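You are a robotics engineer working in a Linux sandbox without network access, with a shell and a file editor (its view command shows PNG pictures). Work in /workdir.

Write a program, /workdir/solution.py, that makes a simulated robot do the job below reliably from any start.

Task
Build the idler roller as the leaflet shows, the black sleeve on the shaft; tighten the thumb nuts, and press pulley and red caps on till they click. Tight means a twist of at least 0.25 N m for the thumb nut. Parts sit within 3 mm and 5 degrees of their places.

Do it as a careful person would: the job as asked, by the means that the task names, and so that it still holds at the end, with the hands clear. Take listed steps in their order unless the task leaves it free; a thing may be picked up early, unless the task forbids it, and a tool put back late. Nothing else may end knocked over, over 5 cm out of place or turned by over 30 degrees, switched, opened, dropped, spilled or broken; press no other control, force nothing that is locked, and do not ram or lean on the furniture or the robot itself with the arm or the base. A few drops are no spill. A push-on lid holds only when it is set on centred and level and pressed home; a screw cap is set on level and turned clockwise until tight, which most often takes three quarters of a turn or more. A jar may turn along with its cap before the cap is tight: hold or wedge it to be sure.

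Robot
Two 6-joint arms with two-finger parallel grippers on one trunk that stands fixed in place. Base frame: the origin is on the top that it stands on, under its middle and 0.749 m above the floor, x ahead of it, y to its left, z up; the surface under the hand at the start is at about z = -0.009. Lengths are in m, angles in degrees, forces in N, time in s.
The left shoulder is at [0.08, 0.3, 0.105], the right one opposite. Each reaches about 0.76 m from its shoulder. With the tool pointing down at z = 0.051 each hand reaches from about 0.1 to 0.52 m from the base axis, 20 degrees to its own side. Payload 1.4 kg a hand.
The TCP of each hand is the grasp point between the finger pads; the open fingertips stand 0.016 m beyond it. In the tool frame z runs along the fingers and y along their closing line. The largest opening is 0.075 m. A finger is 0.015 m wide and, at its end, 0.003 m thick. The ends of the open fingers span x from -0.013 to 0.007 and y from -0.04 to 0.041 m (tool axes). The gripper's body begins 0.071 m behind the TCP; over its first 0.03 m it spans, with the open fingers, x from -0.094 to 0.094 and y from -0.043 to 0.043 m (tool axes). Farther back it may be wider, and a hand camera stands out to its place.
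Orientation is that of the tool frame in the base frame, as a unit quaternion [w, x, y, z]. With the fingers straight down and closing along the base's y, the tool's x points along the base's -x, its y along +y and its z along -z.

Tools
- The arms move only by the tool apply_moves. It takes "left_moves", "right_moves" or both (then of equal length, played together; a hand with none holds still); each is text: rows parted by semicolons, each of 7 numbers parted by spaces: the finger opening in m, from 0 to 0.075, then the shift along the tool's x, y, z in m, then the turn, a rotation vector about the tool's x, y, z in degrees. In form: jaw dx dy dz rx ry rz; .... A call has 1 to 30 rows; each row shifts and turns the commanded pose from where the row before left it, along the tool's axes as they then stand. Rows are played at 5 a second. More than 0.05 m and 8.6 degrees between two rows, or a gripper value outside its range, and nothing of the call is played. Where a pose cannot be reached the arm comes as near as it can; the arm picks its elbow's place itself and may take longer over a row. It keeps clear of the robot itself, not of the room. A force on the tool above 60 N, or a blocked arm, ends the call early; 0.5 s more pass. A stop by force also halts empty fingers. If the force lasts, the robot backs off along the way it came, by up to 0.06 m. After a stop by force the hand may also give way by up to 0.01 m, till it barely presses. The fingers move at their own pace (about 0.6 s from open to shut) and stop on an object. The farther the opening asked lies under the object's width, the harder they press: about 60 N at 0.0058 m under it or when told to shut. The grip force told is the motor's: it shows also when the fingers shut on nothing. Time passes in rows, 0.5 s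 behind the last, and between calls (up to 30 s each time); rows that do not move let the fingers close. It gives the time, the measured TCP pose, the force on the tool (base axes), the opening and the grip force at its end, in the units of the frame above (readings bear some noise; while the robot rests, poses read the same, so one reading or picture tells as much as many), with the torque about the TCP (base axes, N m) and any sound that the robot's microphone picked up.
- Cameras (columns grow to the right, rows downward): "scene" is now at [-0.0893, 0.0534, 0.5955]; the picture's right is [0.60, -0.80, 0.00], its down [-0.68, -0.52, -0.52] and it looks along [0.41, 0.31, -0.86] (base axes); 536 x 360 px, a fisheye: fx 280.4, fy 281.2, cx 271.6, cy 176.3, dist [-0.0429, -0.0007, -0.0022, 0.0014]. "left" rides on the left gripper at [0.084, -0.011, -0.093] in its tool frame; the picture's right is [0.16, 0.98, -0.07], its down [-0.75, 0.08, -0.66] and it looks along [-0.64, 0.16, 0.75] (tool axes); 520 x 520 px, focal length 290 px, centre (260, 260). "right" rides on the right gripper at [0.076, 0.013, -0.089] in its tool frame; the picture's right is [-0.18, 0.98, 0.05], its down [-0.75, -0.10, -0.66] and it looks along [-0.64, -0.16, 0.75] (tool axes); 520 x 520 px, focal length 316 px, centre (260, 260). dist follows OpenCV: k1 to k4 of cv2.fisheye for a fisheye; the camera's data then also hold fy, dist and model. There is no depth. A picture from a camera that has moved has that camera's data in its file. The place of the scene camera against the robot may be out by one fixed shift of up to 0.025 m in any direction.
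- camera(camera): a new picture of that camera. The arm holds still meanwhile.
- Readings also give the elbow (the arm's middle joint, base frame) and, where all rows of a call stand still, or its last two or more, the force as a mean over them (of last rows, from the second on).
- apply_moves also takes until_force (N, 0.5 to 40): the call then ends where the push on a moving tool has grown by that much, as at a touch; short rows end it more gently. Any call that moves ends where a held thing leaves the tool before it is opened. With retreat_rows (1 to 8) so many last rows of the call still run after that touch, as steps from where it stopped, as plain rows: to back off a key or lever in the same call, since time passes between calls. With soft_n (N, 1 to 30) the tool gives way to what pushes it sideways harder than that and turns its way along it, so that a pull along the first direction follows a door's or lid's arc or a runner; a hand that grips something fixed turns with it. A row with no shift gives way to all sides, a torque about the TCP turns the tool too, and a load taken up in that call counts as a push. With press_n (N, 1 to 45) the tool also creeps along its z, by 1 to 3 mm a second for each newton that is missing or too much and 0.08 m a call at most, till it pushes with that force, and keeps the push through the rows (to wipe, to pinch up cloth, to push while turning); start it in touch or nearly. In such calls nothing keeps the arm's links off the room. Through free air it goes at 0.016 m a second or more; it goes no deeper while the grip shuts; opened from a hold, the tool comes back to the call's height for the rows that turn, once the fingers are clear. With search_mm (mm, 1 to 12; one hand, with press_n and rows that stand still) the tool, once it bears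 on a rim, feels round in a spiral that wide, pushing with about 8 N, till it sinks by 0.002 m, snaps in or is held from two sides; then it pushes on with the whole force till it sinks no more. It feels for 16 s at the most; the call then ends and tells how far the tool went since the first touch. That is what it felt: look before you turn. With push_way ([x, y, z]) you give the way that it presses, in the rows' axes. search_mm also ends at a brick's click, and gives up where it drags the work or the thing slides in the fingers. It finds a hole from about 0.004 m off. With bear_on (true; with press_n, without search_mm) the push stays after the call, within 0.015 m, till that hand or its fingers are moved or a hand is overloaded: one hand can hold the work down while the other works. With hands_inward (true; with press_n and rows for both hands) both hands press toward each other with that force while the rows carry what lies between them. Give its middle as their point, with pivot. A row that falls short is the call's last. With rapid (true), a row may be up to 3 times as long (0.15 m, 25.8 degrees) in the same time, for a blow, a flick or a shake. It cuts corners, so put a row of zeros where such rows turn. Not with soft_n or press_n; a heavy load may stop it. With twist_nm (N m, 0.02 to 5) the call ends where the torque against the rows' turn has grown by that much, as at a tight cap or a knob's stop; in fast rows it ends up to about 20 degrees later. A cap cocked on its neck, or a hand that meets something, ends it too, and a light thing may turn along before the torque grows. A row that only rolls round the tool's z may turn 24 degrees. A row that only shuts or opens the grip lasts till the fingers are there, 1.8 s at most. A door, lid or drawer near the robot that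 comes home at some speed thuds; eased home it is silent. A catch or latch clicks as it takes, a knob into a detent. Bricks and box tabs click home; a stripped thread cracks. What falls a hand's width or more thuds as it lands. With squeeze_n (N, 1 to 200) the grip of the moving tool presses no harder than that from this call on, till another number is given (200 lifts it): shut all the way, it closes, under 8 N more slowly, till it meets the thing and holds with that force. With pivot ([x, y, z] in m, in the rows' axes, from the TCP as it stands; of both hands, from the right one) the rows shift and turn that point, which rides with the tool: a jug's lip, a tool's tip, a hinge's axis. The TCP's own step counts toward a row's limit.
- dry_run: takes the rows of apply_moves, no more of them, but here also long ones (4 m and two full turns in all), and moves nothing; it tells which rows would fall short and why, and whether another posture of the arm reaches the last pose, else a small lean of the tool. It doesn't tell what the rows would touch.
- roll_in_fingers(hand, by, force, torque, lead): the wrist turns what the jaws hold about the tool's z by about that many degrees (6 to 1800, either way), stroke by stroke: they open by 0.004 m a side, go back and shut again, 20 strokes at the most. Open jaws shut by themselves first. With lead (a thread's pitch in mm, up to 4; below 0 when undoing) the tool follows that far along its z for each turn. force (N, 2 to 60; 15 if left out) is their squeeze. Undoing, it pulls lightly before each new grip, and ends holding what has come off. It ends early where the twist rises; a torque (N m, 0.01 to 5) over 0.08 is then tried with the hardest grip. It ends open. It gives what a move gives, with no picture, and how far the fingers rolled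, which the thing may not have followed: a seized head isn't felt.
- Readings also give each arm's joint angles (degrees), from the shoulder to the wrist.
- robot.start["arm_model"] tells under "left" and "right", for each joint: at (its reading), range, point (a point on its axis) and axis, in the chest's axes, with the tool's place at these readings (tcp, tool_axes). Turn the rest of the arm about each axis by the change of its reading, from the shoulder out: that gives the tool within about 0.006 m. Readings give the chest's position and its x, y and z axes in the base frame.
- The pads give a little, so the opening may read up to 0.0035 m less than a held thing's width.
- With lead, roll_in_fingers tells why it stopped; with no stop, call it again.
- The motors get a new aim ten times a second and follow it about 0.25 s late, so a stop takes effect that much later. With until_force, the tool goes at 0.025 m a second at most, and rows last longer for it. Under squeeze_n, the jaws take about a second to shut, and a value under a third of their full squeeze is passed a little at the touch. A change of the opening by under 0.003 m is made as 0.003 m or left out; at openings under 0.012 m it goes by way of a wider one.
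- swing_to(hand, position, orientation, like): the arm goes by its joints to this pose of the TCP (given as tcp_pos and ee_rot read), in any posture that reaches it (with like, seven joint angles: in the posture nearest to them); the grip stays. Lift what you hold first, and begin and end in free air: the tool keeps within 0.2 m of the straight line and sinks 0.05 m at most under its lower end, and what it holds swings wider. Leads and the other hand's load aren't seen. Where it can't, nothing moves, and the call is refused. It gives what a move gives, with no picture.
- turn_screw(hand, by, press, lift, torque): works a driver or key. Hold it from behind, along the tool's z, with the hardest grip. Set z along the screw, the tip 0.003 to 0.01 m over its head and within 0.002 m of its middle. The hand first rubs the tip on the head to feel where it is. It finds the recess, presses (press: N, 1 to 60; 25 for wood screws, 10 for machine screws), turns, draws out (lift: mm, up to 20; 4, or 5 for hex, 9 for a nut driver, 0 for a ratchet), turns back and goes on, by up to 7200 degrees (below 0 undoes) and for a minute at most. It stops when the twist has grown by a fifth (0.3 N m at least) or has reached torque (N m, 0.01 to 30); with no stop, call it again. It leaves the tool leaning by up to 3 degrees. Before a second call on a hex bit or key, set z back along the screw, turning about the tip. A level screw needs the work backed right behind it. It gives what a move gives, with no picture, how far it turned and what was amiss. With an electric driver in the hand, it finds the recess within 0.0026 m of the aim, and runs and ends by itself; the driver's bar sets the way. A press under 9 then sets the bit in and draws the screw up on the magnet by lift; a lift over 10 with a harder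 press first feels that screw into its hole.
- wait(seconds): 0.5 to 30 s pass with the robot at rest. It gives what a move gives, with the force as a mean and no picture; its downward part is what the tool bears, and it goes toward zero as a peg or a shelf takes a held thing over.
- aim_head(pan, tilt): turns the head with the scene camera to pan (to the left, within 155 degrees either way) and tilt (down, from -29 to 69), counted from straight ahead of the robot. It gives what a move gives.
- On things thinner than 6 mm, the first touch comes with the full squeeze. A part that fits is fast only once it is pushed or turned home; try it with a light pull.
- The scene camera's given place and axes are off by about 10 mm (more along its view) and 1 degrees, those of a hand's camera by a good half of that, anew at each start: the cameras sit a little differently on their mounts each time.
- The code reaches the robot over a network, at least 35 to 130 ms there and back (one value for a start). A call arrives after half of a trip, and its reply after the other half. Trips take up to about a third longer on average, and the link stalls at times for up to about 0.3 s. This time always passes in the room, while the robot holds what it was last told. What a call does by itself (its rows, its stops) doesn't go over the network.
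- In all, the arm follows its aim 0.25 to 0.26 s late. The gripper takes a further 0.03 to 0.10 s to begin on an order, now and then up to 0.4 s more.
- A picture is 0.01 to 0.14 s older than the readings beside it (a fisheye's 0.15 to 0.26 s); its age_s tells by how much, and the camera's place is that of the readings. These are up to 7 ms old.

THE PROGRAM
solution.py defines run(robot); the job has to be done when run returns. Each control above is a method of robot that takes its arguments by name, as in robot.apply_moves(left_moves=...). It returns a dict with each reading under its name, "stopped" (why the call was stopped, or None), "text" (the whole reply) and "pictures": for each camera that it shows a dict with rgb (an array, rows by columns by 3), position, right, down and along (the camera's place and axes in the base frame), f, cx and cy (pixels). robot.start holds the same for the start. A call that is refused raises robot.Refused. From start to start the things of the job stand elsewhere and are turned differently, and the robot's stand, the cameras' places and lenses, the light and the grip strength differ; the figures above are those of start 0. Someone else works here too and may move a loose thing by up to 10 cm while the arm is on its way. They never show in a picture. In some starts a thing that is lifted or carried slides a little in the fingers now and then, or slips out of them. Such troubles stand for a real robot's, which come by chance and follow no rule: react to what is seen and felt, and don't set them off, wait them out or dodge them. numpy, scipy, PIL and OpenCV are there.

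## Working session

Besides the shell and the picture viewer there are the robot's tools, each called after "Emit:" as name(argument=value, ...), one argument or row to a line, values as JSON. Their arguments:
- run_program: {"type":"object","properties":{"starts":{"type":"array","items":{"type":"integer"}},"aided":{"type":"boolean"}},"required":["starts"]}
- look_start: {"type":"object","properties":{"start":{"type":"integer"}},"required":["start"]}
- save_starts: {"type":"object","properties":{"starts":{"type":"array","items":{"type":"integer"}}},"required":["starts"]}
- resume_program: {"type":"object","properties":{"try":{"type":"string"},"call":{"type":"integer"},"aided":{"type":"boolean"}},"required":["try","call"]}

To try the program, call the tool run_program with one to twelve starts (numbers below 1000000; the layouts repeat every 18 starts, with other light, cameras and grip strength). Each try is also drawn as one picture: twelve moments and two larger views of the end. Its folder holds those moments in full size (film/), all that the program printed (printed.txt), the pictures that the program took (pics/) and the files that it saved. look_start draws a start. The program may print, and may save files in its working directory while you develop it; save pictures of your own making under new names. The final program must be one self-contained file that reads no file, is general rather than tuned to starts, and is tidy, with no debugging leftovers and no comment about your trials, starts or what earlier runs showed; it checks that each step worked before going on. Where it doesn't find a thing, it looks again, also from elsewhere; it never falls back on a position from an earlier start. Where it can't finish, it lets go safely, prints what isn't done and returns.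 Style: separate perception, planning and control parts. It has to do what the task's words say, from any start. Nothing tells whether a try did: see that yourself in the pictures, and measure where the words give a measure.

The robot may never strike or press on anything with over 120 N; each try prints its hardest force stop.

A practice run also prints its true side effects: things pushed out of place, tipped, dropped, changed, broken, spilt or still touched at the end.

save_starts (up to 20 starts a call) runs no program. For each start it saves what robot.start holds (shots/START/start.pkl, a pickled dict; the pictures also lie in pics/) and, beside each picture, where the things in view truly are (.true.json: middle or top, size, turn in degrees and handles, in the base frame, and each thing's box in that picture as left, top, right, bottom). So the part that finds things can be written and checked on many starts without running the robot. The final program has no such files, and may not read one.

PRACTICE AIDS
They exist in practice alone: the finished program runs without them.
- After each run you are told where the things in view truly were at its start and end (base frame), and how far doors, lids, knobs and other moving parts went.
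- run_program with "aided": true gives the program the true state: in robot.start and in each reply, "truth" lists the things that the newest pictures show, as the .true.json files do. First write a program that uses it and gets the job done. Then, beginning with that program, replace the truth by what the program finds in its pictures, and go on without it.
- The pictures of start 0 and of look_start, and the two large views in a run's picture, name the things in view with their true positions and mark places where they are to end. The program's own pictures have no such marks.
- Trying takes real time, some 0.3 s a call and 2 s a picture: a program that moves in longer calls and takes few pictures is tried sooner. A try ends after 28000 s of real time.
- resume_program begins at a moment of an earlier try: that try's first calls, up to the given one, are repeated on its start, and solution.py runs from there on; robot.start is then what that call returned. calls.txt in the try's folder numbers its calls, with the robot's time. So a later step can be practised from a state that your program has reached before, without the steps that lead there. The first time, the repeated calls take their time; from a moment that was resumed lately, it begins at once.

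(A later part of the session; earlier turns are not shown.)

```bash
cd /workdir && cat src/g_control.py src/h_scene.py src/i_handling.py
```

```text
# ======================================================================================
# Control
# ======================================================================================

READING_SIGNS = {"left": (-1, 1, 1, 1, 1, 1), "right": (1, 1, 1, 1, -1, -1)}
FRICTION = np.array([0.38, 0.25, 0.95, 0.75, 0.8, 0.8])
BACKLASH = np.array([0.2, 0.04, 0.01, 0.05, 0.14, 0.15])
SCATTER = np.array([0.13, 0.19, 0.22, 0.19, 0.13, 0.19])   # of where a joint comes to rest


class Arm:
    """One arm, steered joint by joint: each aim leads its joint by what friction holds it back."""

    def __init__(self, robot, side, belief):
        self.robot, self.side, self.belief = robot, side, belief
        self.held = {}                  # thing -> its fit in the tool frame
        self.slack = np.zeros(6)        # where each joint stands in its backlash, from -1 to 1
        self.friction = FRICTION
        self.bias = np.zeros(6)         # what a joint trails more going forward, and less going back
        self.motors = self.motor_angles(robot.start)
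        self.read(robot.start)
        self.opening = self.width
        self.lose_aim()

    @property
    def joints(self):
        return self.motors - BACKLASH * self.slack

    @property
    def tool(self):
        return self.belief.tool(self.side, self.joints)

    def trail(self, joints, way):
        return self.friction + way * self.bias + weight_torques(self.side, joints) * [0, 0.11, 0, 0, 0, 0]

    def motor_angles(self, reply):
        """The joint readings, made finer with the tool's reading."""
        angles = np.array(reply[f"{self.side}_joint angles"])[[0, 1, 3, 4, 5, 6]]
        angles = (angles - [0, 0, 90, 90, 90, 0]) * READING_SIGNS[self.side]
        told = pose(np.array(reply[f"{self.side}_tcp_pos"]) * 1000,
                    Rotation.from_quat(np.roll(reply[f"{self.side}_ee_rot"], -1)).as_matrix())
        slopes = jacobian(self.side, angles, told[:3, 3])
        weighted = slopes.T @ np.linalg.inv(spread(0.1, 0.06))
        return angles + np.linalg.solve(weighted @ slopes + np.eye(6) / 0.03**2,
                                        weighted @ difference(told, forward(self.side, angles)))

    def read(self, reply, path=()):
        """Takes in the readings after a move along about this path."""
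        motors = self.motor_angles(reply)
        steps = np.diff([self.joints, *(path if len(path) > 1 else [self.joints])], axis=0)
        shares = (abs(steps) + 1e-6) / (abs(steps) + 1e-6).sum(0)
        steps = steps + (motors - self.motors - steps.sum(0)) * shares
        for step in steps:
            self.slack = np.clip(self.slack + step / BACKLASH, -1, 1)
        self.belief.arm_moved(self.side, abs(steps).sum(0))
        self.motors = motors
        self.width = reply[f"{self.side}_gripper_width"] * 1000
        self.force = np.array(reply[f"{self.side}_force"])
        self.moment = np.array(reply[f"{self.side}_moment"])
        return reply

    def lose_aim(self):
        """After a call that moved the aim by itself, it is only known to be near the arm."""
        self.aim, self.aim_known = self.motors, False

    def renew_aim(self):
        """In free air: sets the aim to a known pose."""
        if not self.aim_known:
            aim = np.clip(self.aim, JOINT_LOW + 2, JOINT_HIGH - 2)
            tool = forward(self.side, aim)
            turn_of_tool = np.roll(Rotation.from_matrix(tool[:3, :3]).as_quat(), 1)
            self.read(self.robot.swing_to(hand=self.side, position=(tool[:3, 3] / 1000).tolist(),
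                                          orientation=turn_of_tool.tolist()))
            self.aim, self.aim_known = aim, True

    def rows_to(self, aim):
        aim = np.clip(aim, JOINT_LOW, JOINT_HIGH)
        step = inv(forward(self.side, self.aim)) @ forward(self.side, aim)
        if norm(step[:3, 3]) > 48 or norm(rotvec(step)) > 8.4 or abs(aim - self.aim).max() > 15:
            return self.rows_to((self.aim + aim) / 2) + self.rows_to(aim)
        self.aim = aim
        return [" ".join(f"{value:.6f}" for value in (self.opening / 1000, *step[:3, 3] / 1000, *rotvec(step)))]

    def aims_along(self, path):
        at, lead, aims = self.joints, self.aim - self.joints, []
        for joints in path:
            moving, way = abs(joints - at) > 0.08, np.sign(joints - at)
            lead = np.where(moving, way * (self.trail(joints, way) + BACKLASH), lead)
            at = np.where(moving, joints, at)
            aims.append(at + lead)
        return aims

    def play(self, aims, path=(), rest=2, **options):
        """Plays the aims, then rests for some rows. Returns the last reply."""
        rows = [row for aim in [*aims, *[aims[-1]] * rest] for row in self.rows_to(aim)]
        for first in range(0, len(rows), 30):
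            reply = self.robot.apply_moves(**{f"{self.side}_moves": ";".join(rows[first:first + 30])}, **options)
            if cut_short(reply):
                self.read(reply)
                self.lose_aim()
                raise Trouble(f"the {self.side} arm was stopped: {reply['stopped'] or 'out of reach'}")
        return self.read(reply, path)

    def follow(self, path, rest=2):
        return self.play(self.aims_along(path), path, rest)

    def glide(self, tool, step=10.0, rest=2):
        """Moves the hand on a straight line."""
        return self.follow([self.belief.joints(self.side, each) for each in line(self.tool, tool, step)], rest)

    def set_jaws(self, opening, **options):
        rows = 2 + int(abs(opening - self.width) / 25)
        self.opening = float(np.clip(opening, 0, WIDE_OPEN))
        return self.play([self.aim], rest=rows, **options)

    def misfit(self, goal, tolerances, carried):
        """The error of a pose that the hand carries, and the joints' effect on it, in tolerances."""
        frame = self.tool @ carried
        weights = np.kron(np.eye(2), goal[:3, :3].T) / np.array(tolerances)[:, None]
        true_joints = self.joints + self.belief.joint_errors(self.side, self.joints)
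        return weights @ difference(goal, frame), weights @ jacobian(self.side, true_joints, frame[:3, 3])

    def settle(self, goal, tolerances, carried=np.eye(4), tries=8):
        """Nudges as few joints as will do, till the carried pose is at the goal (tolerances in its axes)."""
        for _ in range(tries):
            error, slopes = self.misfit(goal, tolerances, carried)
            if norm(error) < 1:
                return True
            self.nudge(best_nudge(error, slopes), free=True)
        return norm(self.misfit(goal, tolerances, carried)[0]) < 1

    def nudge(self, step, free=False):
        way, before = np.sign(step), self.motors
        trail, ahead = self.trail(self.joints, way), way * (self.aim - self.motors)
        lead = np.maximum(trail, (trail + 2 * ahead) / 3)
        reply = self.play([np.where(way == 0, self.aim, self.joints + step + way * (lead + BACKLASH))])
        went = way * (self.motors - before) > 0.05
        trailing = np.clip(way * (self.aim - self.motors) - trail, -0.4, 0.4)
        if free:
            self.friction = np.clip(self.friction + 0.06 * went * trailing, 0.75 * FRICTION, 1.35 * FRICTION)
            self.bias = np.clip(self.bias + 0.2 * went * trailing * way, -0.6, 0.6)
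        return reply


def cut_short(reply):
    return bool(reply["stopped"]) or "out of reach" in reply["text"]


def best_nudge(error, slopes):
    """The joint steps that leave the least error to be expected, as each moved joint adds its scatter."""
    options = []
    for chosen in list(itertools.product((0, 1), repeat=6))[1:]:
        used = slopes * chosen
        step = np.linalg.solve(used.T @ used + 0.02 * np.eye(6), used.T @ error)
        left = error - used @ step
        options.append((left @ left + 0.02 * step @ step + 0.4 * np.sum((used * SCATTER)**2), step))
    useful = [option for option in options if norm(error - slopes @ option[1]) < max(0.8, 0.5 * norm(error))]
    return min(useful or options, key=lambda option: option[0])[1]


# ======================================================================================
# The job: getting to know the bench
# ======================================================================================

BLUE_TRAY, GREY_TRAY = (SHELL, SHAFT, SLEEVE, PULLEY), (CAP, NUT, RED_CAP)
CRADLES = {SHAFT: 4.0, SLEEVE: 7.2}     # how far above its tray's floor a part lies


class Bench:
    """The two arms with their cameras, and what they have found."""

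    def __init__(self, robot):
        self.robot, self.belief = robot, Belief()
        self.arms = {side: Arm(robot, side, self.belief) for side in SIDES}
        self.eyes, self.planner = Eyes(robot, self.belief), Planner(self.belief, self.arms)
        self.bed = Thing(BED, np.eye(4), built=True)
        self.leaflet, self.trays = None, []

    def other(self, arm):
        return next(each for each in self.arms.values() if each is not arm)

    def park(self, arm):
        goal = self.planner.parking(arm.side)
        if abs(goal - arm.joints).max() > 5:
            arm.renew_aim()
            arm.follow(self.planner.route(arm, goal), rest=0)

    def travel(self, arm, tool, opening=None, alone=True):
        if alone:
            self.park(self.other(arm))
        arm.renew_aim()
        arm.bias = np.zeros(6)
        arm.opening = arm.opening if opening is None else opening
        arm.follow(self.planner.route(arm, self.belief.joints(arm.side, tool)))

    def look(self, arm, *things):
        """Takes a picture; returns which of the things, held or not, are seen in it."""
        picture = self.eyes.picture(arm)
        return [thing for thing in things
                if (self.eyes.follow_held if thing in arm.held else self.eyes.follow)(picture, arm, thing)]

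    def prepare(self):
        for arm in self.arms.values():
            self.calibrate_camera(arm)
            arm.follow(joint_path([arm.joints, np.r_[arm.joints[0], PARKED[1:]]]), rest=0)
        self.find_bed()
        for arm in sorted(self.arms.values(), key=lambda arm: norm(arm_base(arm.side) - self.bed.middle)):
            self.calibrate_arm(arm)
        for kinds, way in ((GREY_TRAY, 1), (BLUE_TRAY, -1)):
            self.survey(kinds, apply(self.bed.pose, X * 300 * way))
            self.measure_tray(kinds)

    def calibrate_camera(self, arm):
        arm.renew_aim()
        shots = []
        for opening in (WIDE_OPEN, 15, 45):
            arm.set_jaws(opening)
            shots.append((self.eyes.finger_picture(arm), round(arm.width, 1)))
        self.eyes.mounts[arm.side], self.eyes.whites[arm.side], support = fit_mount(arm.side, shots)
        return support

    def find_bed(self):
        """Finds the bed, and the leaflet that stands behind it, with the head camera."""
        def beds_in(picture):
            return detect(picture, BED, self.belief.table, BED.rests, lambda point: norm(point[:2]) < 620, height_doubt=0.3)

        for pan in (0, 35, -35, 15, -15):
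            self.robot.aim_head(pan=pan, tilt=55)
            beds = beds_in(head_picture(self.eyes.shot("scene")))
            if beds:
                break
        else:
            raise Trouble("the bed is not to be seen")
        frame = beds[0].pose
        frame = pose((*frame[:2, 3], self.belief.table), rot(Z * (bearing(frame[:, 0]) % 180 - 180)))
        self.belief.put(self.bed, frame, spread((25, 25, 40), 3))
        self.belief.lay(self.bed, frame, 0.05, spread(0, 0.02))
        self.robot.aim_head(pan=float(bearing(apply(frame, Y * 250))), tilt=45)
        _, leaflet = find_leaflet(head_picture(self.eyes.shot("scene")), frame)
        self.leaflet = inv(frame) @ leaflet
        self.furnish()

    def furnish(self):
        half, depth, height = LEAFLET_SIZE
        card = Shape([Prism([(-depth, 0), (depth, 0), (0, height)], -half, half, ALONG_X, spacing=50)])
        wall = Shape([Box(-1500, 1500, 0, 200, -100, 1000)])
        frame = self.bed.pose @ self.leaflet
        self.planner.furniture = [(card, frame, 5), (wall, frame @ pose(Y * depth), 0)]
        self.planner.furniture += [(tray_shape(*size), self.bed.pose @ place, 0) for place, size in self.trays]

    def calibrate_arm(self, arm):
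        """Looks at the bed from several sides, which shows how the arm's readings are off."""
        seen = 0
        for distance, yaw, pitch in ((300, 0, 30), (250, 50, 15), (200, 0, 5), (250, -50, 15), (230, 0, 40)):
            tool = self.planner.view(arm.side, self.eyes.mounts[arm.side], self.bed.middle, distance, yaw, pitch)
            if tool is None:
                continue
            self.travel(arm, tool)
            picture = self.eyes.picture(arm)
            if seen:
                seen += bool(self.eyes.follow(picture, arm, self.bed))
                continue
            for fit in detect(picture, BED, self.belief.table, BED.rests,
                              lambda point: norm(point - self.bed.middle) < 160, height_doubt=20)[:1]:
                seen += bool(self.eyes.follow(picture, arm, self.bed, BED.nearest(fit.pose, self.bed.pose)))
        if not seen:
            raise Trouble(f"the {arm.side} camera does not find the bed")
        self.furnish()

    def survey(self, kinds, around):
        """Looks over the bench, outward from a point, till all parts of these kinds are found."""
        spots = np.array([(x, y, self.belief.table) for x in range(40, 760, 25) for y in range(-800, 801, 25)])
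        spots = spots[norm(spots - around) < 380]
        for shape, frame, _ in self.planner.furniture:
            spots = spots[shape.distance(apply(inv(frame), spots + Z * 5)) > 10]
        unseen = np.ones(len(spots))
        for attempt in range(14):
            found = [thing.middle for kind in kinds for thing in self.belief.all(kind)]
            missing = [kind for kind in kinds if len(self.belief.all(kind)) < kind.count]
            if not missing:
                return
            chance = unseen * np.exp(-norm(spots - np.mean([around, *found], 0))**2 / (2 * 100**2))
            near = cdist(spots, spots) < 85
            index = np.argmax(near @ chance)
            unseen[near[index]] *= 0.6
            picture = self.inspect(spots[index], missing, 230, (0, 30, -30)[attempt % 3])
            if picture:
                unseen[picture.frames(spots, 40) & picture.shows(spots) & (norm(spots - picture.eye) < 280)] *= 0.3

    def inspect(self, point, kinds, distance, yaw):
        """Takes stock round a point with the arm that is better placed for it, if either can."""
        for arm in sorted(self.arms.values(), key=lambda arm: norm(arm_base(arm.side) - point)):
            tool = self.planner.view(arm.side, self.eyes.mounts[arm.side], point, distance, yaw)
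            if tool is not None:
                self.travel(arm, tool, WIDE_OPEN)
                picture = self.eyes.picture(arm)
                self.take_stock(picture, arm, kinds)
                return picture
        return None

    def measure_tray(self, kinds):
        parts = np.array([thing.middle for kind in kinds for thing in self.belief.all(kind)])
        if not len(parts):
            raise Trouble("no parts are to be seen")
        pictures = [self.inspect(parts.mean(0), (), 300, yaw) for yaw in (35, -35)]
        frame, size = find_tray([picture for picture in pictures if picture], parts, self.belief.table)
        self.trays.append((inv(self.bed.pose) @ frame, size))
        self.furnish()

    def take_stock(self, picture, arm, kinds):
        """Corrects the known things in the picture, and adds new ones of these kinds."""
        for thing in self.belief.things:
            if picture.frames(thing.middle) and norm(thing.middle - picture.eye) < 380:
                self.eyes.follow(picture, arm, thing)
        for kind in kinds:
            floor = self.belief.table + TRAY_FLOOR + CRADLES.get(kind, 0)
            blockers = [(shape, frame) for shape, frame, _ in self.planner.furniture[:1]]
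            for fit in detect(picture, kind, floor, kind.rests[:kind.usual], lambda point: norm(point - picture.eye) < 380, blockers):
                on_blue = picture.colour("blue")[surroundings(picture, kind.shape, fit.pose)].mean() > 0.7
                if (len(self.belief.all(kind)) < kind.count and (on_blue or kind not in CRADLES)
                        and not any(overlap(kind, fit.pose, other.kind, other.pose, 8) for other in self.belief.things)):
                    thing = Thing(kind, fit.pose)
                    self.belief.put(thing, fit.pose)
                    self.lay(thing, floor)
                    self.eyes.follow(picture, arm, thing, fit.pose)

    def lay(self, thing, floor):
        """Tells the belief that the thing lies in one of its rests, about at this height."""
        kind, axis = thing.kind, thing.pose[:3, 2]
        doubt = spread(0, 0.3)
        if kind is not CAP and abs(axis[2]) < 0.7:
            resting = turned(thing.pose, swing(axis, unit(axis * [1, 1, 0])))
            doubt = spread(0, (0.3, 0.3, 60), resting)
        else:
            resting = turned(thing.pose, swing(axis, Z * np.sign(axis[2])))
        resting = shifted(resting, Z * (floor - apply(resting, kind.shape.points)[:, 2].min()))
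        self.belief.lay(thing, resting, 0.6, doubt)


# ======================================================================================
# The job: taking things and putting them down
# ======================================================================================

class Hands(Bench):
    """Takes things and brings them to a pose, watching with the hand camera all the way."""

    def see(self, arm, *things):
        for _ in range(2):
            seen = self.look(arm, *things)
            if len(seen) == len(things):
                return
        raise Trouble(f"the {next(thing for thing in things if thing not in seen).kind.name} is not where it was")

    def take(self, arm, thing, grasp, width, squeeze=200):
        """Grips the thing with the tool at this pose in the thing's frame."""
        self.travel(arm, shifted(thing.pose @ grasp, Z * 45), min(WIDE_OPEN, width + 30))
        self.belief.shake([thing], spread((2, 2, 0.1), (0.1, 0.1, 3)))
        self.see(arm, thing)
        above = apply(thing.pose, thing.kind.shape.points)[:, 2].max() - apply(thing.pose @ grasp, Z * TIP)[2]
        arm.opening = width + GAP_TO_TAKE
        arm.glide(shifted(thing.pose @ grasp, Z * (above + 5)))
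        self.see(arm, thing)
        arm.settle(shifted(thing.pose @ grasp, Z * (above + 5)), (3, 2, 4, 3, 3, 3))
        arm.glide(thing.pose @ grasp)
        self.see(arm, thing)
        if not arm.settle(thing.pose @ grasp, (1.5, 1.5, 1.3, 2, 2, 2), tries=5) and gap(arm.tool, thing.pose @ grasp)[0] > 3.5:
            raise Trouble(f"the fingers do not get round the {thing.kind.name}")
        arm.set_jaws(0, squeeze_n=squeeze)
        if not -4.5 < arm.width - width < 2:
            raise Trouble(f"the fingers missed the {thing.kind.name}")
        off = (inv(arm.tool) @ thing.pose @ grasp)[:3, 3] * [1, 0, 1]
        arm.held[thing] = Fit(pose(off) @ inv(grasp), spread((1, 0.4, 0.8), (1.5, 2, 1.5)))

    def lift(self, arm, height=25):
        arm.glide(shifted(arm.tool, Z * height))

    def bring(self, arm, thing, goal, way_in):
        """Travels till the held thing is a way in from its goal; returns the goal as the hand can best have it."""
        _, frame = self.planner.reach(arm.side, thing, goal, inv(arm.held[thing].pose), arm.width + GAP_TO_LEAVE, way_in)
        if frame is None:
            raise Trouble(f"the {thing.kind.name} sits badly in the fingers")
        self.travel(arm, shifted(frame, way_in) @ inv(arm.held[thing].pose))
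        return frame

    def align(self, arm, thing, other, place, tolerances, at=np.eye(4), rounds=6):
        """Brings the held thing to a place in the other thing's frame, as closely as the camera confirms.

        The tolerances hold at a pose in the held thing's frame.
        """
        for _ in range(rounds):
            self.see(arm, other, thing)
            goal, carried = other.pose @ place @ at, arm.held[thing].pose @ at
            if norm(arm.misfit(goal, tolerances, carried)[0]) < 1.2:
                return True
            arm.settle(goal, tolerances, carried, tries=6)
        return False

    def release(self, arm, gap_wanted=GAP_TO_LEAVE):
        tool = arm.tool
        for thing, grip in arm.held.items():
            self.belief.put(thing, tool @ grip.pose)
            self.belief.constrain({**self.belief.hand_slopes(arm.side, arm.joints, thing.pose), thing: np.eye(6)},
                                  np.zeros(6), spread(1.5, 4))
        arm.held = {}
        arm.set_jaws(arm.width + gap_wanted + 2)
```

```bash
cd /workdir && cat dev/harness.py dev/x0.py dev/x2.py dev/x3.py dev/x4a.py dev/x4.py dev/x5.py dev/x7.py dev/x8.py dev/world.py build.py dev/ed.py dev/lg.sh
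```

```text
# ---- development harness ----
import pickle,time,traceback,base64,zlib,os
np.set_printoptions(precision=2,suppress=True,linewidth=200)
NAMES={'bearing shell':SHELL,'idler shaft':SHAFT,'roller sleeve':SLEEVE,'belt pulley':PULLEY,'bearing cap':CAP,'thumb nut':NUT,'nipple cap':RED_CAP,'bearing bed':BED}
class DV: calls=0;clock=0;truth=[];pics=[];f=None;n=0;bench=None;t0=time.process_time();last=None
def log(*a):
    if DV.f is None: DV.f=open('log.txt','w')
    print('%4d %6.1f'%(DV.calls,DV.clock),*[round(float(x),2) if isinstance(x,(float,np.floating)) else x for x in a],file=DV.f,flush=True)
class Proxy:
    def __init__(s,r): s.r=r;s.start=r.start;s.Refused=r.Refused
    def __getattr__(s,n):
        def f(**k):
            DV.calls+=1
            try: r=getattr(s.r,n)(**k)
            except s.Refused as e: log('REFUSED',n,str(e)[:300]);raise
            DV.clock=r.get('clock',DV.clock)
            if n=='camera': DV.truth=r.get('truth') or [];DV.n+=1
            else: DV.last=r
            x=[l for l in r['text'].split('\n') if l.strip() and 'joints allow' not in l and not l.startswith(('left_','right_','clock','chest','head pan'))] if n!='camera' or 'heard' in r['text'] else []
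            if x or r.get('stopped'): log('  >>',n,{a:b for a,b in k.items() if 'moves' not in a and a not in('position','orientation')},' | '.join(x)[:600])
            return r
        return f
def truth_of(thing):
    c=[t for t in DV.truth if NAMES.get(t['name']) is thing.kind]
    if c:
        t=min(c,key=lambda t:norm(np.array(t['centre'])*1000-thing.middle))
        if norm(np.array(t['centre'])*1000-thing.middle)<60: return t
def wrap(cls,name,after=None,before=None):
    f=getattr(cls,name)
    def g(*a,**k):
        if before: before(*a,**k)
        r=f(*a,**k)
        if after: after(r,*a,**k)
        return r
    setattr(cls,name,g)
def rec(picture):
    if not hasattr(picture,'rec'):
        picture.rec=dict(n=DV.n,call=DV.calls,focal=picture.focal,centre=picture.centre+.5,white=picture.white,fits=[],truth=DV.truth,jpg=cv2.imencode('.jpg',picture.rgb,[1,96,cv2.IMWRITE_JPEG_SAMPLING_FACTOR,cv2.IMWRITE_JPEG_SAMPLING_FACTOR_444])[1].tobytes() if picture.size[0]!=520 else None);DV.pics.append(picture.rec)
    return picture.rec
def _pic(p,s,arm): rec(p).update(side=arm.side,camera=p.camera,tool=arm.tool,width=arm.width,joints=arm.joints,scale=s.belief.scale,table=s.belief.table,things=[(t.kind.name,t.pose) for t in s.belief.things])
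wrap(Eyes,'picture',_pic)
_refine=refine
def refine(*a,**k):
    DV.fit=_refine(*a,**k);return DV.fit
def _match(r,s,picture,thing,doubt,start=None):
    f=r or DV.fit;d=difference(f.pose,thing.pose)
    rec(picture)['fits'].append(dict(kind=thing.kind.name,prior=inv(picture.camera)@thing.pose,pose=inv(picture.camera)@f.pose,camera=picture.camera,doubt=doubt,ok=bool(r),support=f.support))
    log('    p%d'%DV.n,thing.kind.name,'ok' if r else 'NOT SEEN','s%.2f v%.2f'%(f.support,f.shown),d.round(1),'m%.0f'%(d@np.linalg.solve(doubt,d)))
wrap(Eyes,'match',_match)
def _settle(r,s,goal,tol,carried=np.eye(4),**k): log('   settle',r,DV.calls-DV.c0,(s.misfit(goal,tol,carried)[0]*tol).round(1))
wrap(Arm,'settle',_settle,lambda *a,**k:setattr(DV,'c0',DV.calls))
wrap(Bench,'calibrate_camera',lambda r,s,arm:log('mount',arm.side,r,s.eyes.mounts[arm.side][:3,3],s.eyes.whites[arm.side]))
def state(b):
    B=b.belief;log('scale',B.scale*100,'table',B.table)
    for s in SIDES: log(s,B.values[s,'offsets'],difference(B.values[s,'base'],pose(arm_base(s))),difference(B.values[s,'hand'],np.eye(4)))
    for t in B.things: log('  ',t.kind.name,t.middle.round(1),t.pose[:3,2],t.pose[2,1],t.built,t.sightings)
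class _P(pickle.Pickler):
    def persistent_id(s,o):
        if isinstance(o,Proxy): return 'robot'
        if isinstance(o,Kind): return 'k'+o.name
        if isinstance(o,type) and globals().get(o.__name__) is o and o.__name__!='Rotation': return 'c'+o.__name__
        if isinstance(o,Outline): return 'none'
class _U(pickle.Unpickler):
    def persistent_load(s,i): return DV.robot if i=='robot' else None if i=='none' else globals()[i[1:]] if i[0]=='c' else [k for k in NAMES.values() if k.name==i[1:]][0]
def checkpoint(b,name):
    f=b.planner.furniture;b.planner.furniture=[];_P(open('ck%04d.pkl'%DV.calls,'wb')).dump(b);b.planner.furniture=f;log('== CHECKPOINT',name,'cpu',time.process_time()-DV.t0)
def restore(robot):
    import io
    b=_U(io.BytesIO(zlib.decompress(base64.b64decode(CK)))).load();b.belief.resize();b.furnish();DV.calls=CK_CALL;return b
def run(robot):
    DV.robot=robot=Proxy(robot);b=None
    try:
        b=DV.bench=restore(robot) if 'CK' in globals() else TOP(robot)
        main(b)
    except Exception: log(traceback.format_exc()[-1800:]);print(traceback.format_exc()[-120:])
    if b: state(b)
    log('END cpu',time.process_time()-DV.t0);pickle.dump(DV.pics,open('pics.pkl','wb'))
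TOP=globals().get('Job',Bench)
def _n0(s,step): DV.nj=s.joints;DV.na=s.aim-s.motors
def verbose(): wrap(Arm,'nudge',lambda r,s,step:log('      nudge',step.round(2),'got',(s.joints-DV.nj).round(2),'lead',DV.na.round(1),(s.aim-s.motors).round(1),s.force),_n0)
def seat(x,s,up): return pose(np.array([x*PEDESTAL_X,0,AXIS_Z])*s,np.array([-Y,-Z,X] if up else [Y,Z,X]).T)
def fetch(b,side,thing,goal,squeeze=200):
    arm=b.arms[side];c,i,fr=b.planner.carry(side,thing,thing.pose,goal);log('plan',thing.kind.name,c,i)
    b.take(arm,thing,inv(thing.pose)@fr@thing.kind.grasps[i],thing.kind.widths[i],squeeze);log('width',arm.width,thing.kind.widths[i])
    b.lift(arm);b.see(arm,thing);log('grip',difference(arm.held[thing].pose,inv(thing.kind.grasps[i])),arm.force);return arm
def tr(b,thing):
    t=truth_of(thing);u=truth_of(b.bed)
    log('TRUTH',thing.kind.name,t and ((rot(Z*-u['yaw'])@(np.array(t['centre'])-[*u['centre'][:2],u['foot_top_z'][0]])*1000).round(1) if u else t['centre'],t['yaw'],t['tilt']),'bed',u and (u['centre'],u['yaw']),'belief',apply(inv(b.bed.pose),thing.middle))
def put(b,arm,thing,place,up,tol):
    place=inv(b.bed.pose)@b.bring(arm,thing,b.bed.pose@place,Z*(up+15));b.see(arm,b.bed,thing)
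    arm.glide(b.bed.pose@shifted(place,Z*(up+2))@inv(arm.held[thing].pose))
    log('align',b.align(arm,thing,b.bed,shifted(place,Z*up),tol));tr(b,thing);return place
TOP=Hands
def dip(arm,mm):
    J=jacobian(arm.side,arm.joints,arm.tool[:3,3]);arm.nudge(np.eye(6)[1]*-mm/J[2,1])
def rel(b,arm,thing,place): log('   rel',difference(inv(b.bed.pose)@arm.tool@arm.held[thing].pose,place).round(1),'F',arm.force,arm.moment,'w',arm.width,'trail',(arm.aim-arm.motors).round(1))
def fetch2(b,side,thing,goal,squeeze=200):
    for i in range(3):
        try: return fetch(b,side,thing,goal,squeeze)
        except Trouble as e:
            arm=b.arms[side];log('TROUBLE',e,arm.width);p=thing.pose;arm.held={};arm.set_jaws(60);b.lift(arm,20);b.belief.shake([thing],spread((8,8,.1),(.1,.1,5)));b.look(arm,thing)
def push(arm,F,point,rows=4,base=None,**k):
    J=jacobian(arm.side,arm.joints+arm.belief.joint_errors(arm.side,arm.joints),point)
    tau=np.degrees(J[:3]).T@F/1000;aim=(arm.motors if base is None else base)+tau/STIFFNESS
    return arm.play([arm.aim+(aim-arm.aim)*(i+1)/rows for i in range(rows)],**k)
Arm.bias=np.zeros(6)
def axis(x,s): return pose((x*s,0,(AXIS_Z-.3)*s))@ALONG_X
def shells(b):
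    for t in b.belief.all(SHELL):
        if t.built: t2=truth_of(t);log('shell',t2 and (t2['centre'],t2['tilt']))
def both(b,aims,rows=4,rest=2,**k):
    m={}
    for arm,aim in aims.items():
        a0=arm.aim;m[arm.side]=[r for i in range(rows) for r in arm.rows_to(a0+(aim-a0)*(i+1)/rows)]
    n=max(map(len,m.values()))+rest
    for arm,aim in aims.items():
        while len(m[arm.side])<n: m[arm.side]+=arm.rows_to(aim)
    r=b.robot.apply_moves(**{s+'_moves':';'.join(v) for s,v in m.items()},**k)
    for arm in aims: arm.read(r)
    return r
TOP=Hands
def main(b):
    s=.957;arm=b.arms['right'];thing=b.belief.all(NUT)[0];g=NUT.grasps[5]
    def tool(spin,z): return b.bed.pose@pose((PEDESTAL_X*s,-STUD_Y*s,z),rot(Z*spin))@g
    here=inv(b.bed.pose)@arm.tool@inv(g);s0=bearing(here[:,0]);z=here[2,3]
    sp=s0+np.arange(-240,241,8.);ok=np.isfinite(b.planner.strain('right',np.array([tool(x,z) for x in sp])));lo=hi=30
    while ok[lo-1]: lo-=1
    while ok[hi+1]: hi+=1
    log('range',sp[lo]-s0,sp[hi]-s0);at=30
    for k in range(10):
        for part in np.array_split(np.arange(at,lo-1,-1),2):
            path=[b.belief.joints('right',tool(sp[i],z-2)) for i in part]
            try: arm.play(arm.aims_along(path),path,0,twist_nm=.4)
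            except Trouble as e: pass
            log('  turned',difference(arm.tool,tool(sp[part[-1]],z)).round(1),arm.force,arm.moment,arm.width)
            if not arm.aim_known: break
        stop=not arm.aim_known
        if stop: checkpoint(b,'stopped');log(DV.last['text'])
        arm.held={};arm.set_jaws(38);arm.renew_aim()
        s1=sp[part[-1]];now=s1+(bearing((inv(b.bed.pose)@arm.tool@inv(g))[:,0])-s1+180)%360-180
        arm.follow([b.belief.joints('right',tool(x,z+2)) for x in np.arange(now,sp[hi]+1,7)]);at=hi
        b.belief.tie(thing,b.bed,b.bed.pose@pose((PEDESTAL_X*s,-STUD_Y*s,z)),spread((.2,.2,3),.3));b.look(arm,b.bed,thing);z=(inv(b.bed.pose)@thing.pose)[2,3];tr(b,thing)
        arm.settle(tool(sp[hi],z),(1.2,1.5,1.5,2,2,10));arm.set_jaws(0)
        checkpoint(b,'stroke')
        if stop: break
    checkpoint(b,'end')
TOP=Hands
def main(b):
    arm=b.arms['right'];arm.held={};arm.set_jaws(38);b.lift(arm,40);b.belief.all(NUT)[0].built=True
    b.belief.constrain({'scale':[[1]]},np.array([.957-b.belief.scale]),[[1e-10]]);s=b.belief.scale
    thing=b.belief.all(RED_CAP)[0];place=pose(np.array([PEDESTAL_X,0,AXIS_Z+NIPPLE_TOP])*s)
    fetch2(b,'right',thing,b.bed.pose@place)
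    place=put(b,arm,thing,place,3,(.5,.5,1.2,2,2,30));checkpoint(b,'above');b.place=place
    for i in range(3): dip(arm,3);rel(b,arm,thing,place)
    b.look(arm,b.bed,thing);tr(b,thing);checkpoint(b,'touch')
    for F in (4,8,12,16,20,25,30,36,42):
        r=push(arm,-Z*F,thing.middle);log(F);rel(b,arm,thing,place)
        if 'click' in r['text']: log(r.keys(),r.get('sound'));break
    b.look(arm,b.bed,thing);tr(b,thing)
    push(arm,Z*0,thing.middle);rel(b,arm,thing,place);b.look(arm,b.bed,thing);tr(b,thing)
    b.release(arm);b.lift(arm,25);b.look(arm,b.bed,thing);tr(b,thing)
TOP=Hands
def axis(x,s): return pose((x*s,0,(AXIS_Z-.3)*s))@ALONG_X
def main(b):
    B=b.belief;s=B.scale;shaft,sleeve,pulley=(B.all(k)[0] for k in (SHAFT,SLEEVE,PULLEY));L,R=b.arms['left'],b.arms['right']
    b.bed.pose=shifted(b.bed.pose,Z*-1.27);B.values['table']-=1.27;b.furnish()
    B.tie(shaft,b.bed,b.bed.pose@axis(-1,s),spread((.1,.1,1),.05,b.bed.pose@axis(0,s)))
    SLEEVE.holds=grasps((0,0,0),Y,X,24.0,(6,),TILTS,aside=1);SLEEVE.resize(s)
    best=(np.inf,)
    for i,g in enumerate(SLEEVE.grasps):
        fr=b.bed.pose@axis(0,s)@turn(X*180)@np.array(SPINS)
        c,k=b.planner.choose('right',fr@g,30,[sleeve,shaft],Z*25);c2,f2=b.planner.reach('right',sleeve,sleeve.pose,g,35)
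        c+=(TILTS[i]/10)**2
        if c+c2<best[0]: best=(c+c2,g,inv(b.bed.pose)@fr[k],f2)
    _,g,place,f2=best;b.place=place
    sleeve.pose=f2;b.take(R,sleeve,g,24*s);b.lift(R,50);b.see(R,sleeve)
    b.travel(R,b.bed.pose@shifted(place,X*110+Z*45)@inv(R.held[sleeve].pose));b.look(R,b.bed,shaft,sleeve)
    R.glide(b.bed.pose@shifted(place,X*140+Z*25)@inv(R.held[sleeve].pose));R.glide(b.bed.pose@shifted(place,X*135+Z*2)@inv(R.held[sleeve].pose));b.look(R,b.bed,shaft,sleeve)
    way=b.bed.pose[:3,0];T=inv(shaft.pose)@b.planner.pushing('left',apply(shaft.pose,Z*(-83*s-4)),way,0,[])
    b.travel(L,shifted(shaft.pose@T,-way*15+Z*10),0,alone=False);b.look(L,b.bed,shaft)
    L.glide(shaft.pose@T);b.look(L,b.bed,shaft);L.settle(shifted(shaft.pose@T,way*3),(1.5,1.5,1.5,3,3,3));b.look(L,b.bed,shaft);tr(b,shaft)
    b.look(R,b.bed,shaft,sleeve);tip=apply(inv(b.bed.pose)@shaft.pose,Z*83*s)[0];log('tip',tip);b.tip=tip
    log(b.align(R,sleeve,b.bed,shifted(place,X*(tip+40*s+4)),(.5,.5,1.5,1.2,1.2,4),pose(Z*40*s)));tr(b,sleeve);checkpoint(b,'aligned')
    for d in (-2,-8,-13):
        R.glide(b.bed.pose@shifted(place,X*(tip+40*s+d))@inv(R.held[sleeve].pose),2);rel(b,R,sleeve,shifted(place,X*(tip+40*s)))
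    b.look(R,b.bed,sleeve);tr(b,sleeve);tr(b,shaft);checkpoint(b,'in')
TOP=Hands
def axis(x,s): return pose((x*s,0,(AXIS_Z-.3)*s))@ALONG_X
def main(b):
    B=b.belief;s=B.scale;shaft,sleeve,pulley=(B.all(k)[0] for k in (SHAFT,SLEEVE,PULLEY));L,R=b.arms['left'],b.arms['right']
    place,tip=b.place,b.tip;at=pose(Z*40*s);g=R.held[sleeve].pose
    def shells():
        for t in B.all(SHELL):
            if t.built: t2=truth_of(t);log('shell',t2 and (t2['centre'],t2['tilt']))
    ft=pose(apply(L.tool,[1,0,TIP]),b.bed.pose[:3,:3]);c=inv(L.tool)@ft;way=b.bed.pose[:3,0]
    def left(d,tol=(1,2,2,4,4,4)): L.settle(shifted(ft,way*d),tol,c,tries=3);log('L',d,(apply(L.tool,[1,0,TIP])-ft[:3,3])@b.bed.pose[:3,:3],L.force)
    left(-11)
    R.settle(b.bed.pose@shifted(place,X*(tip+40*s+3)+Z*5)@at,(1,1,1,3,3,10),g@at,tries=4)
    R.settle(b.bed.pose@shifted(place,X*(tip+40*s-9)+Z*5)@at,(1,1,1,3,3,10),g@at,tries=4)
    R.settle(b.bed.pose@shifted(place,X*(tip+40*s-6)+Z*5)@at,(1,1,1,3,3,10),g@at,tries=4)
    verbose();log(b.align(R,sleeve,b.bed,shifted(place,X*(tip+40*s-6)),(.6,.6,1.5,2,2,8),at));tr(b,sleeve);tr(b,shaft);shells();checkpoint(b,'aligned');b.ft=ft,c
    for d in (-3,5): left(d);R.read(DV.last);rel(b,R,sleeve,shifted(place,X*(tip+40*s-6)))
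    b.look(R,b.bed,sleeve);tr(b,sleeve);tr(b,shaft);shells();checkpoint(b,'in')
def main(b):
    B=b.belief;s=B.scale;shaft,sleeve,pulley=(B.all(k)[0] for k in (SHAFT,SLEEVE,PULLEY));L,R=b.arms['left'],b.arms['right']
    B.constrain({'scale':[[1]]},np.array([.957-B.scale]),[[1e-10]]);s=B.scale
    place=b.place;g=R.held[sleeve].pose;way=b.bed.pose[:3,0]
    R.bias=R.bias+push_torques('right',R.joints,R.tool[:3,3],Z*1.5)/STIFFNESS
    def goal(x,a): return turned(shifted(place,X*x),Y*-a,np.array([-72,0,AXIS_Z])*s)@turn(Z*spin*(111-x)/111)
    for spin in (15,-15):
        if np.isfinite(b.planner.strain('right',b.bed.pose@goal(0,10)@inv(g))): break
    def go(x,a):
        R.nudge(B.joints('right',b.bed.pose@goal(x,a)@inv(g))-R.joints,True);L.read(DV.last);log(x,a,difference(inv(b.bed.pose)@R.tool@g,goal(x,a)).round(1),R.force)
    for x in np.linspace(111,15,11)[1:]: go(x,10)
    L.glide(shifted(L.tool,-way*16))
    go(6,10);go(-1,10)
    b.look(R,b.bed,sleeve);tr(b,sleeve);tr(b,shaft);shells(b);checkpoint(b,'slid');g=R.held[sleeve].pose
    go(-1,6);go(-1,3.5);R.settle(b.bed.pose@goal(-1,3.5)@pose(Z*-57),(.7,.7,1,2,2,10),g@pose(Z*-57));rel(b,R,sleeve,goal(0,0))
    for i in range(3): dip(R,2);rel(b,R,sleeve,goal(0,0))
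    b.look(R,b.bed,sleeve);tr(b,sleeve);tr(b,shaft);shells(b)
    b.release(R);b.lift(R,30);sleeve.built=True
    B.tie(shaft,b.bed,b.bed.pose@axis(-9,s),spread((.1,.1,5),.05,b.bed.pose@axis(0,s)))
    b.look(R,b.bed,sleeve);tr(b,sleeve);tr(b,shaft);shells(b);b.look(L,b.bed,shaft);tr(b,shaft);checkpoint(b,'sleeve on')
    best=(np.inf,)
    for i,g in enumerate(PULLEY.grasps):
        fr=b.bed.pose@axis(86,s)@turn(X*180)@np.array(SPINS)
        c,k=b.planner.choose('right',fr@g,46,[pulley,shaft],Z*25);c2,f2=b.planner.reach('right',pulley,pulley.pose,g,50)
        if c+c2<best[0]: best=(c+c2,g,inv(b.bed.pose)@fr[k],f2,i)
    _,g,place,f2,i=best;b.place=place;log(best[0],i)
    pulley.pose=f2;b.take(R,pulley,g,40*s);b.lift(R,50);b.see(R,pulley)
    b.travel(R,b.bed.pose@shifted(place,Z*45)@inv(R.held[pulley].pose));b.look(R,b.bed,shaft,pulley)
    R.glide(b.bed.pose@shifted(place,X*15+Z*30)@inv(R.held[pulley].pose));R.glide(b.bed.pose@shifted(place,X*8+Z*2)@inv(R.held[pulley].pose));b.look(R,b.bed,shaft,pulley)
    T=inv(shaft.pose)@b.planner.pushing('left',apply(shaft.pose,Z*(-83*s-4)),way,0,[])
    b.travel(L,shifted(shaft.pose@T,-way*15+Z*10),0,alone=False);b.look(L,b.bed,shaft)
    L.glide(shaft.pose@T);b.look(L,b.bed,shaft);L.settle(shifted(shaft.pose@T,way*1),(1.5,1.5,1.5,3,3,3));b.look(L,b.bed,shaft);tr(b,shaft)
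    log(b.align(R,pulley,b.bed,place,(.6,.6,1.5,2,2,8),pose(Z*8*s)));tr(b,pulley);b.T=T;checkpoint(b,'aligned')
    ft=pose(apply(L.tool,[1,0,TIP]),b.bed.pose[:3,:3]);c=inv(L.tool)@ft
    def left(d,tol=(1,2,2,4,4,4)): L.settle(shifted(ft,way*d),tol,c,tries=3);log('L',d,(apply(L.tool,[1,0,TIP])-ft[:3,3])@b.bed.pose[:3,:3],L.force)
    for d in (7,13,19): left(d);R.read(DV.last);rel(b,R,pulley,place)
    b.look(R,b.bed,pulley);tr(b,pulley);tr(b,shaft);shells(b);checkpoint(b,'in')
def main(b):
    B=b.belief;s=B.scale;shaft,sleeve,pulley=(B.all(k)[0] for k in (SHAFT,SLEEVE,PULLEY));L,R=b.arms['left'],b.arms['right']
    way=b.bed.pose[:3,0];B.shake([b.bed],spread((1,1,.01),(.01,.01,.5)))
    for t,x in ((shaft,5.5),(sleeve,0),(pulley,85)): B.tie(t,b.bed,b.bed.pose@axis(x,s),spread((.1,.1,2),.05,b.bed.pose@axis(0,s)))
    for arm,t,z,op in ((R,pulley,PULLEY_HALF,20),(L,shaft,-SHAFT_HALF,0)):
        w=way*SIDES[arm.side];T=inv(t.pose)@b.planner.pushing(arm.side,apply(t.pose,Z*z*s)-4*w+Z*(2 if op else 0),w,op,[])
        if arm is L: arm.glide(shifted(arm.tool,-w*15))
        b.travel(arm,shifted(t.pose@T,-w*15+Z*5),op,alone=False);b.look(arm,b.bed,t)
        arm.glide(t.pose@T);b.look(arm,b.bed,t)
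        ft=pose(apply(t.pose@T,[1,0,TIP]),b.bed.pose[:3,:3]);c=inv(t.pose@T)@ft
        arm.settle(shifted(ft,w*2),(1.5,1.2,1.2,2,2,2),c);b.look(arm,b.bed,t);tr(b,t)
    checkpoint(b,'ready')
    def show(): b.eyes.picture(R);tr(b,pulley);tr(b,shaft)
    base={a:B.joints(a.side,shifted(a.tool,way*SIDES[a.side]*2)) for a in (L,R)};pt={a:apply(a.tool,[1,0,TIP]) for a in (L,R)}
    def aim(a,F): return base[a]+push_torques(a.side,base[a]+B.values[a.side,'offsets'],pt[a],F)*(1/STIFFNESS+SAG)
    for F in (4,10,16,22,28,34,40,46):
        r=both(b,{a:aim(a,way*F*SIDES[a.side]-Z*.18*F) for a in (L,R)},rest=3)
        log(F,'L',L.force,L.moment,(L.motors-base[L]).round(1),'R',R.force,R.moment,(R.motors-base[R]).round(1));show()
        if 'snap' in r['text'] or r['stopped']: break
    both(b,{a:aim(a,0*way) for a in (L,R)},rows=10);show()
    for a in (R,L): a.glide(shifted(a.tool,-way*SIDES[a.side]*15))
    show();shells(b);checkpoint(b,'pressed')
def main(b):
    B=b.belief;shaft,sleeve,pulley=(B.all(k)[0] for k in (SHAFT,SLEEVE,PULLEY));L,R=b.arms['left'],b.arms['right']
    B.values['scale'][0]=s=.975;B.resize();way=b.bed.pose[:3,0];side=b.bed.pose[:3,1];B.shake([b.bed],spread((3,3,2),(.01,.01,.5)));B.shake([pulley],spread(3,1))
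    for t,x in ((shaft,-10),(sleeve,0)): B.tie(t,b.bed,b.bed.pose@axis(x,s),spread((.1,.1,1),.05,b.bed.pose@axis(0,s)))
    for a in (L,R): a.friction=FRICTION;a.bias=np.zeros(6);b.lift(a,40)
    def show(): b.eyes.picture(R);tr(b,pulley);tr(b,shaft)
    fr=pulley.pose;c,i,f2=b.planner.carry('left',pulley,fr,fr);g=PULLEY.grasps[i];pulley.pose=f2;b.take(L,pulley,g,39);b.lift(L,10);b.see(L,pulley)
    T=turned(L.tool,Z*110,pulley.middle);L.glide(T);L.glide(shifted(T,Z*-8));dip(L,2);dip(L,2);b.release(L,10);b.lift(L,40);b.look(L,pulley);tr(b,pulley)
    best=(np.inf,)
    for i,g in enumerate(PULLEY.grasps):
        fr=b.bed.pose@axis(86,s)@turn(X*180)@np.array(SPINS)
        c,k=b.planner.choose('right',fr@g,46,[pulley,shaft],Z*25);c2,f2=b.planner.reach('right',pulley,pulley.pose,g,50)
        if c+c2<best[0]: best=(c+c2,g,inv(b.bed.pose)@fr[k],f2,i)
    _,g,place,f2,i=best;log('camera sides',T[:3,0],(f2@g)[:3,0],i)
    pulley.pose=f2;b.take(R,pulley,g,40*s);b.lift(R,50);b.see(R,pulley)
    b.travel(R,b.bed.pose@shifted(place,Z*45)@inv(R.held[pulley].pose));b.look(R,b.bed,shaft,pulley)
    R.glide(b.bed.pose@shifted(place,X*15+Z*30)@inv(R.held[pulley].pose));R.glide(b.bed.pose@shifted(place,X*8+Z*2)@inv(R.held[pulley].pose));b.look(R,b.bed,shaft,pulley)
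    def approach(arm,t,z,op):
        w=way*SIDES[arm.side];T=inv(t.pose)@b.planner.pushing(arm.side,apply(t.pose,Z*z*s)-4*w+Z*(2 if op else 0),w,op,[])
        b.travel(arm,shifted(t.pose@T,-w*15+Z*5),op,alone=False);b.look(arm,b.bed,t)
        arm.glide(t.pose@T);b.look(arm,b.bed,t)
        ft=pose(apply(t.pose@T,[1,0,TIP]),b.bed.pose[:3,:3]);c=inv(t.pose@T)@ft
        arm.settle(shifted(ft,w*1),(1.5,1.2,1.2,2,2,2),c);return ft,c
    ft,c=approach(L,shaft,-SHAFT_HALF,0)
    log(b.align(R,pulley,b.bed,place,(.6,.6,1.5,2,2,8),pose(Z*8*s)));tr(b,pulley);checkpoint(b,'aligned')
    for d in (7,13,19): L.settle(shifted(ft,way*d),(1,2,2,4,4,4),c,tries=3);R.read(DV.last);rel(b,R,pulley,place)
    show()
    def aim(a,F): return base[a]+push_torques(a.side,base[a]+B.values[a.side,'offsets'],pt[a],F)*(1/STIFFNESS+SAG)
    base={a:a.motors for a in (L,R)};pt={L:apply(L.tool,[1,0,TIP]),R:pulley.middle}
    for y,z in ((0,0),(3,0),(3,-3),(0,-4),(-3,-3),(-3,0)):
        r=both(b,{L:aim(L,way*4),R:aim(R,-way*4+side*y+Z*z)});rel(b,R,pulley,place)
        if (inv(b.bed.pose)@R.tool@R.held[pulley].pose)[0,3]<88: break
    both(b,{a:a.motors for a in (L,R)});b.release(R,10);b.lift(R,40);show();checkpoint(b,'released')
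    for t,x in ((shaft,5.5),(pulley,85)): B.tie(t,b.bed,b.bed.pose@axis(x,s),spread((.1,.1,2),.05,b.bed.pose@axis(0,s)))
    approach(R,pulley,PULLEY_HALF,20);checkpoint(b,'ready')
    base={a:B.joints(a.side,shifted(a.tool,-way*7*(a is R))) for a in (L,R)};pt={a:apply(a.tool,[1,0,TIP]) for a in (L,R)}
    for F in (4,10,16,22,28,34,40,46,52):
        r=both(b,{a:aim(a,way*F*SIDES[a.side]-Z*.18*F) for a in (L,R)},rest=3)
        log(F,'L',L.force,'R',R.force);show()
        if 'snap' in r['text'] or r['stopped']: break
    both(b,{a:aim(a,0*way) for a in (L,R)},rows=10)
    for a in (R,L): a.glide(shifted(a.tool,-way*SIDES[a.side]*15))
    show();shells(b);checkpoint(b,'pressed')
exec(open('/workdir/dev/lib.py').read());use('abcdef',globals())
LAY=pickle.load(open('/workdir/dev/layouts.pkl','rb'))
def world(k,s=.975):
    B=Belief();B.values['scale'][0]=s;B.resize();t=[t for t in LAY[k] if t['name']=='bearing bed'][0];B.values['table'][0]=t['foot_top_z'][0]*1000
    bed=Thing(BED,None,True);B.put(bed,pose((t['centre'][0]*1000,t['centre'][1]*1000,B.table),rot(Z*(t['yaw']%180-180))))
    return B,bed,Planner(B,{})
def axis(x,s): return pose((x*s,0,(AXIS_Z-.3)*s))@ALONG_X
import sys,glob,base64,zlib,re
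# usage: build.py [dev suffix files | checkpoint.pkl | code ...]
s=''.join(open(f).read() for f in sorted(glob.glob('/workdir/src/?_*.py')))
for f in sys.argv[1:]:
    if f.endswith('.pkl'): s+='\nCK=%r\nCK_CALL=%d\n'%(base64.b64encode(zlib.compress(open(f,'rb').read())),int(re.findall(r'ck(\d+)',f)[0]))
    else: s+='\n\n'+(open(f).read() if f.endswith('.py') else f+'\n')
s=s.rstrip('\n')+'\n'
compile(s,'solution.py','exec');open('/workdir/solution.py','w').write(s);print(len(s.split('\n')),'lines',len(s),'bytes')
import glob
def ed(letter,*pairs):
    p=glob.glob(f'/workdir/src/{letter}_*.py')[0] if len(letter)==1 else letter;s=open(p).read()
    for a,b in zip(pairs[::2],pairs[1::2]):
        assert s.count(a)==1,(s.count(a),a)
        s=s.replace(a,b)
    open(p,'w').write(s)
def redef(letter,text):
    """replace the def (function or method) with the same name and indent"""
    import re
    p=glob.glob(f'/workdir/src/{letter}_*.py')[0];s=open(p).read();text=text.strip('\n')
    ind,name=re.match(r'( *)def (\w+)',text).groups()
    m=list(re.finditer(rf'^{ind}def {name}\(.*\n(?:(?:{ind} .*)?\n)*',s,re.M));assert len(m)==1,(name,len(m));m=m[0]
    tail=len(m.group())-len(m.group().rstrip('\n'))
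    open(p,'w').write(s[:m.start()]+text+'\n'*tail+s[m.end():])
# lg.sh run from [to]
awk -v a=$2 -v b=${3:-99999} '$1+0>=a && $1+0<=b' /workdir/runs/$1/log.txt | grep -v "True [0-9]*$\|False [0-9]*$\| left \[\| right \[" | sed 's/  */ /g; s/\[ /[/g; s/\. / /g; s/ \]/]/g; s/^ *\([0-9]*\) [0-9.]* /\1 /; s/ p[0-9]* / /; s/ ok / /' | cut -c1-${W:-400}
```

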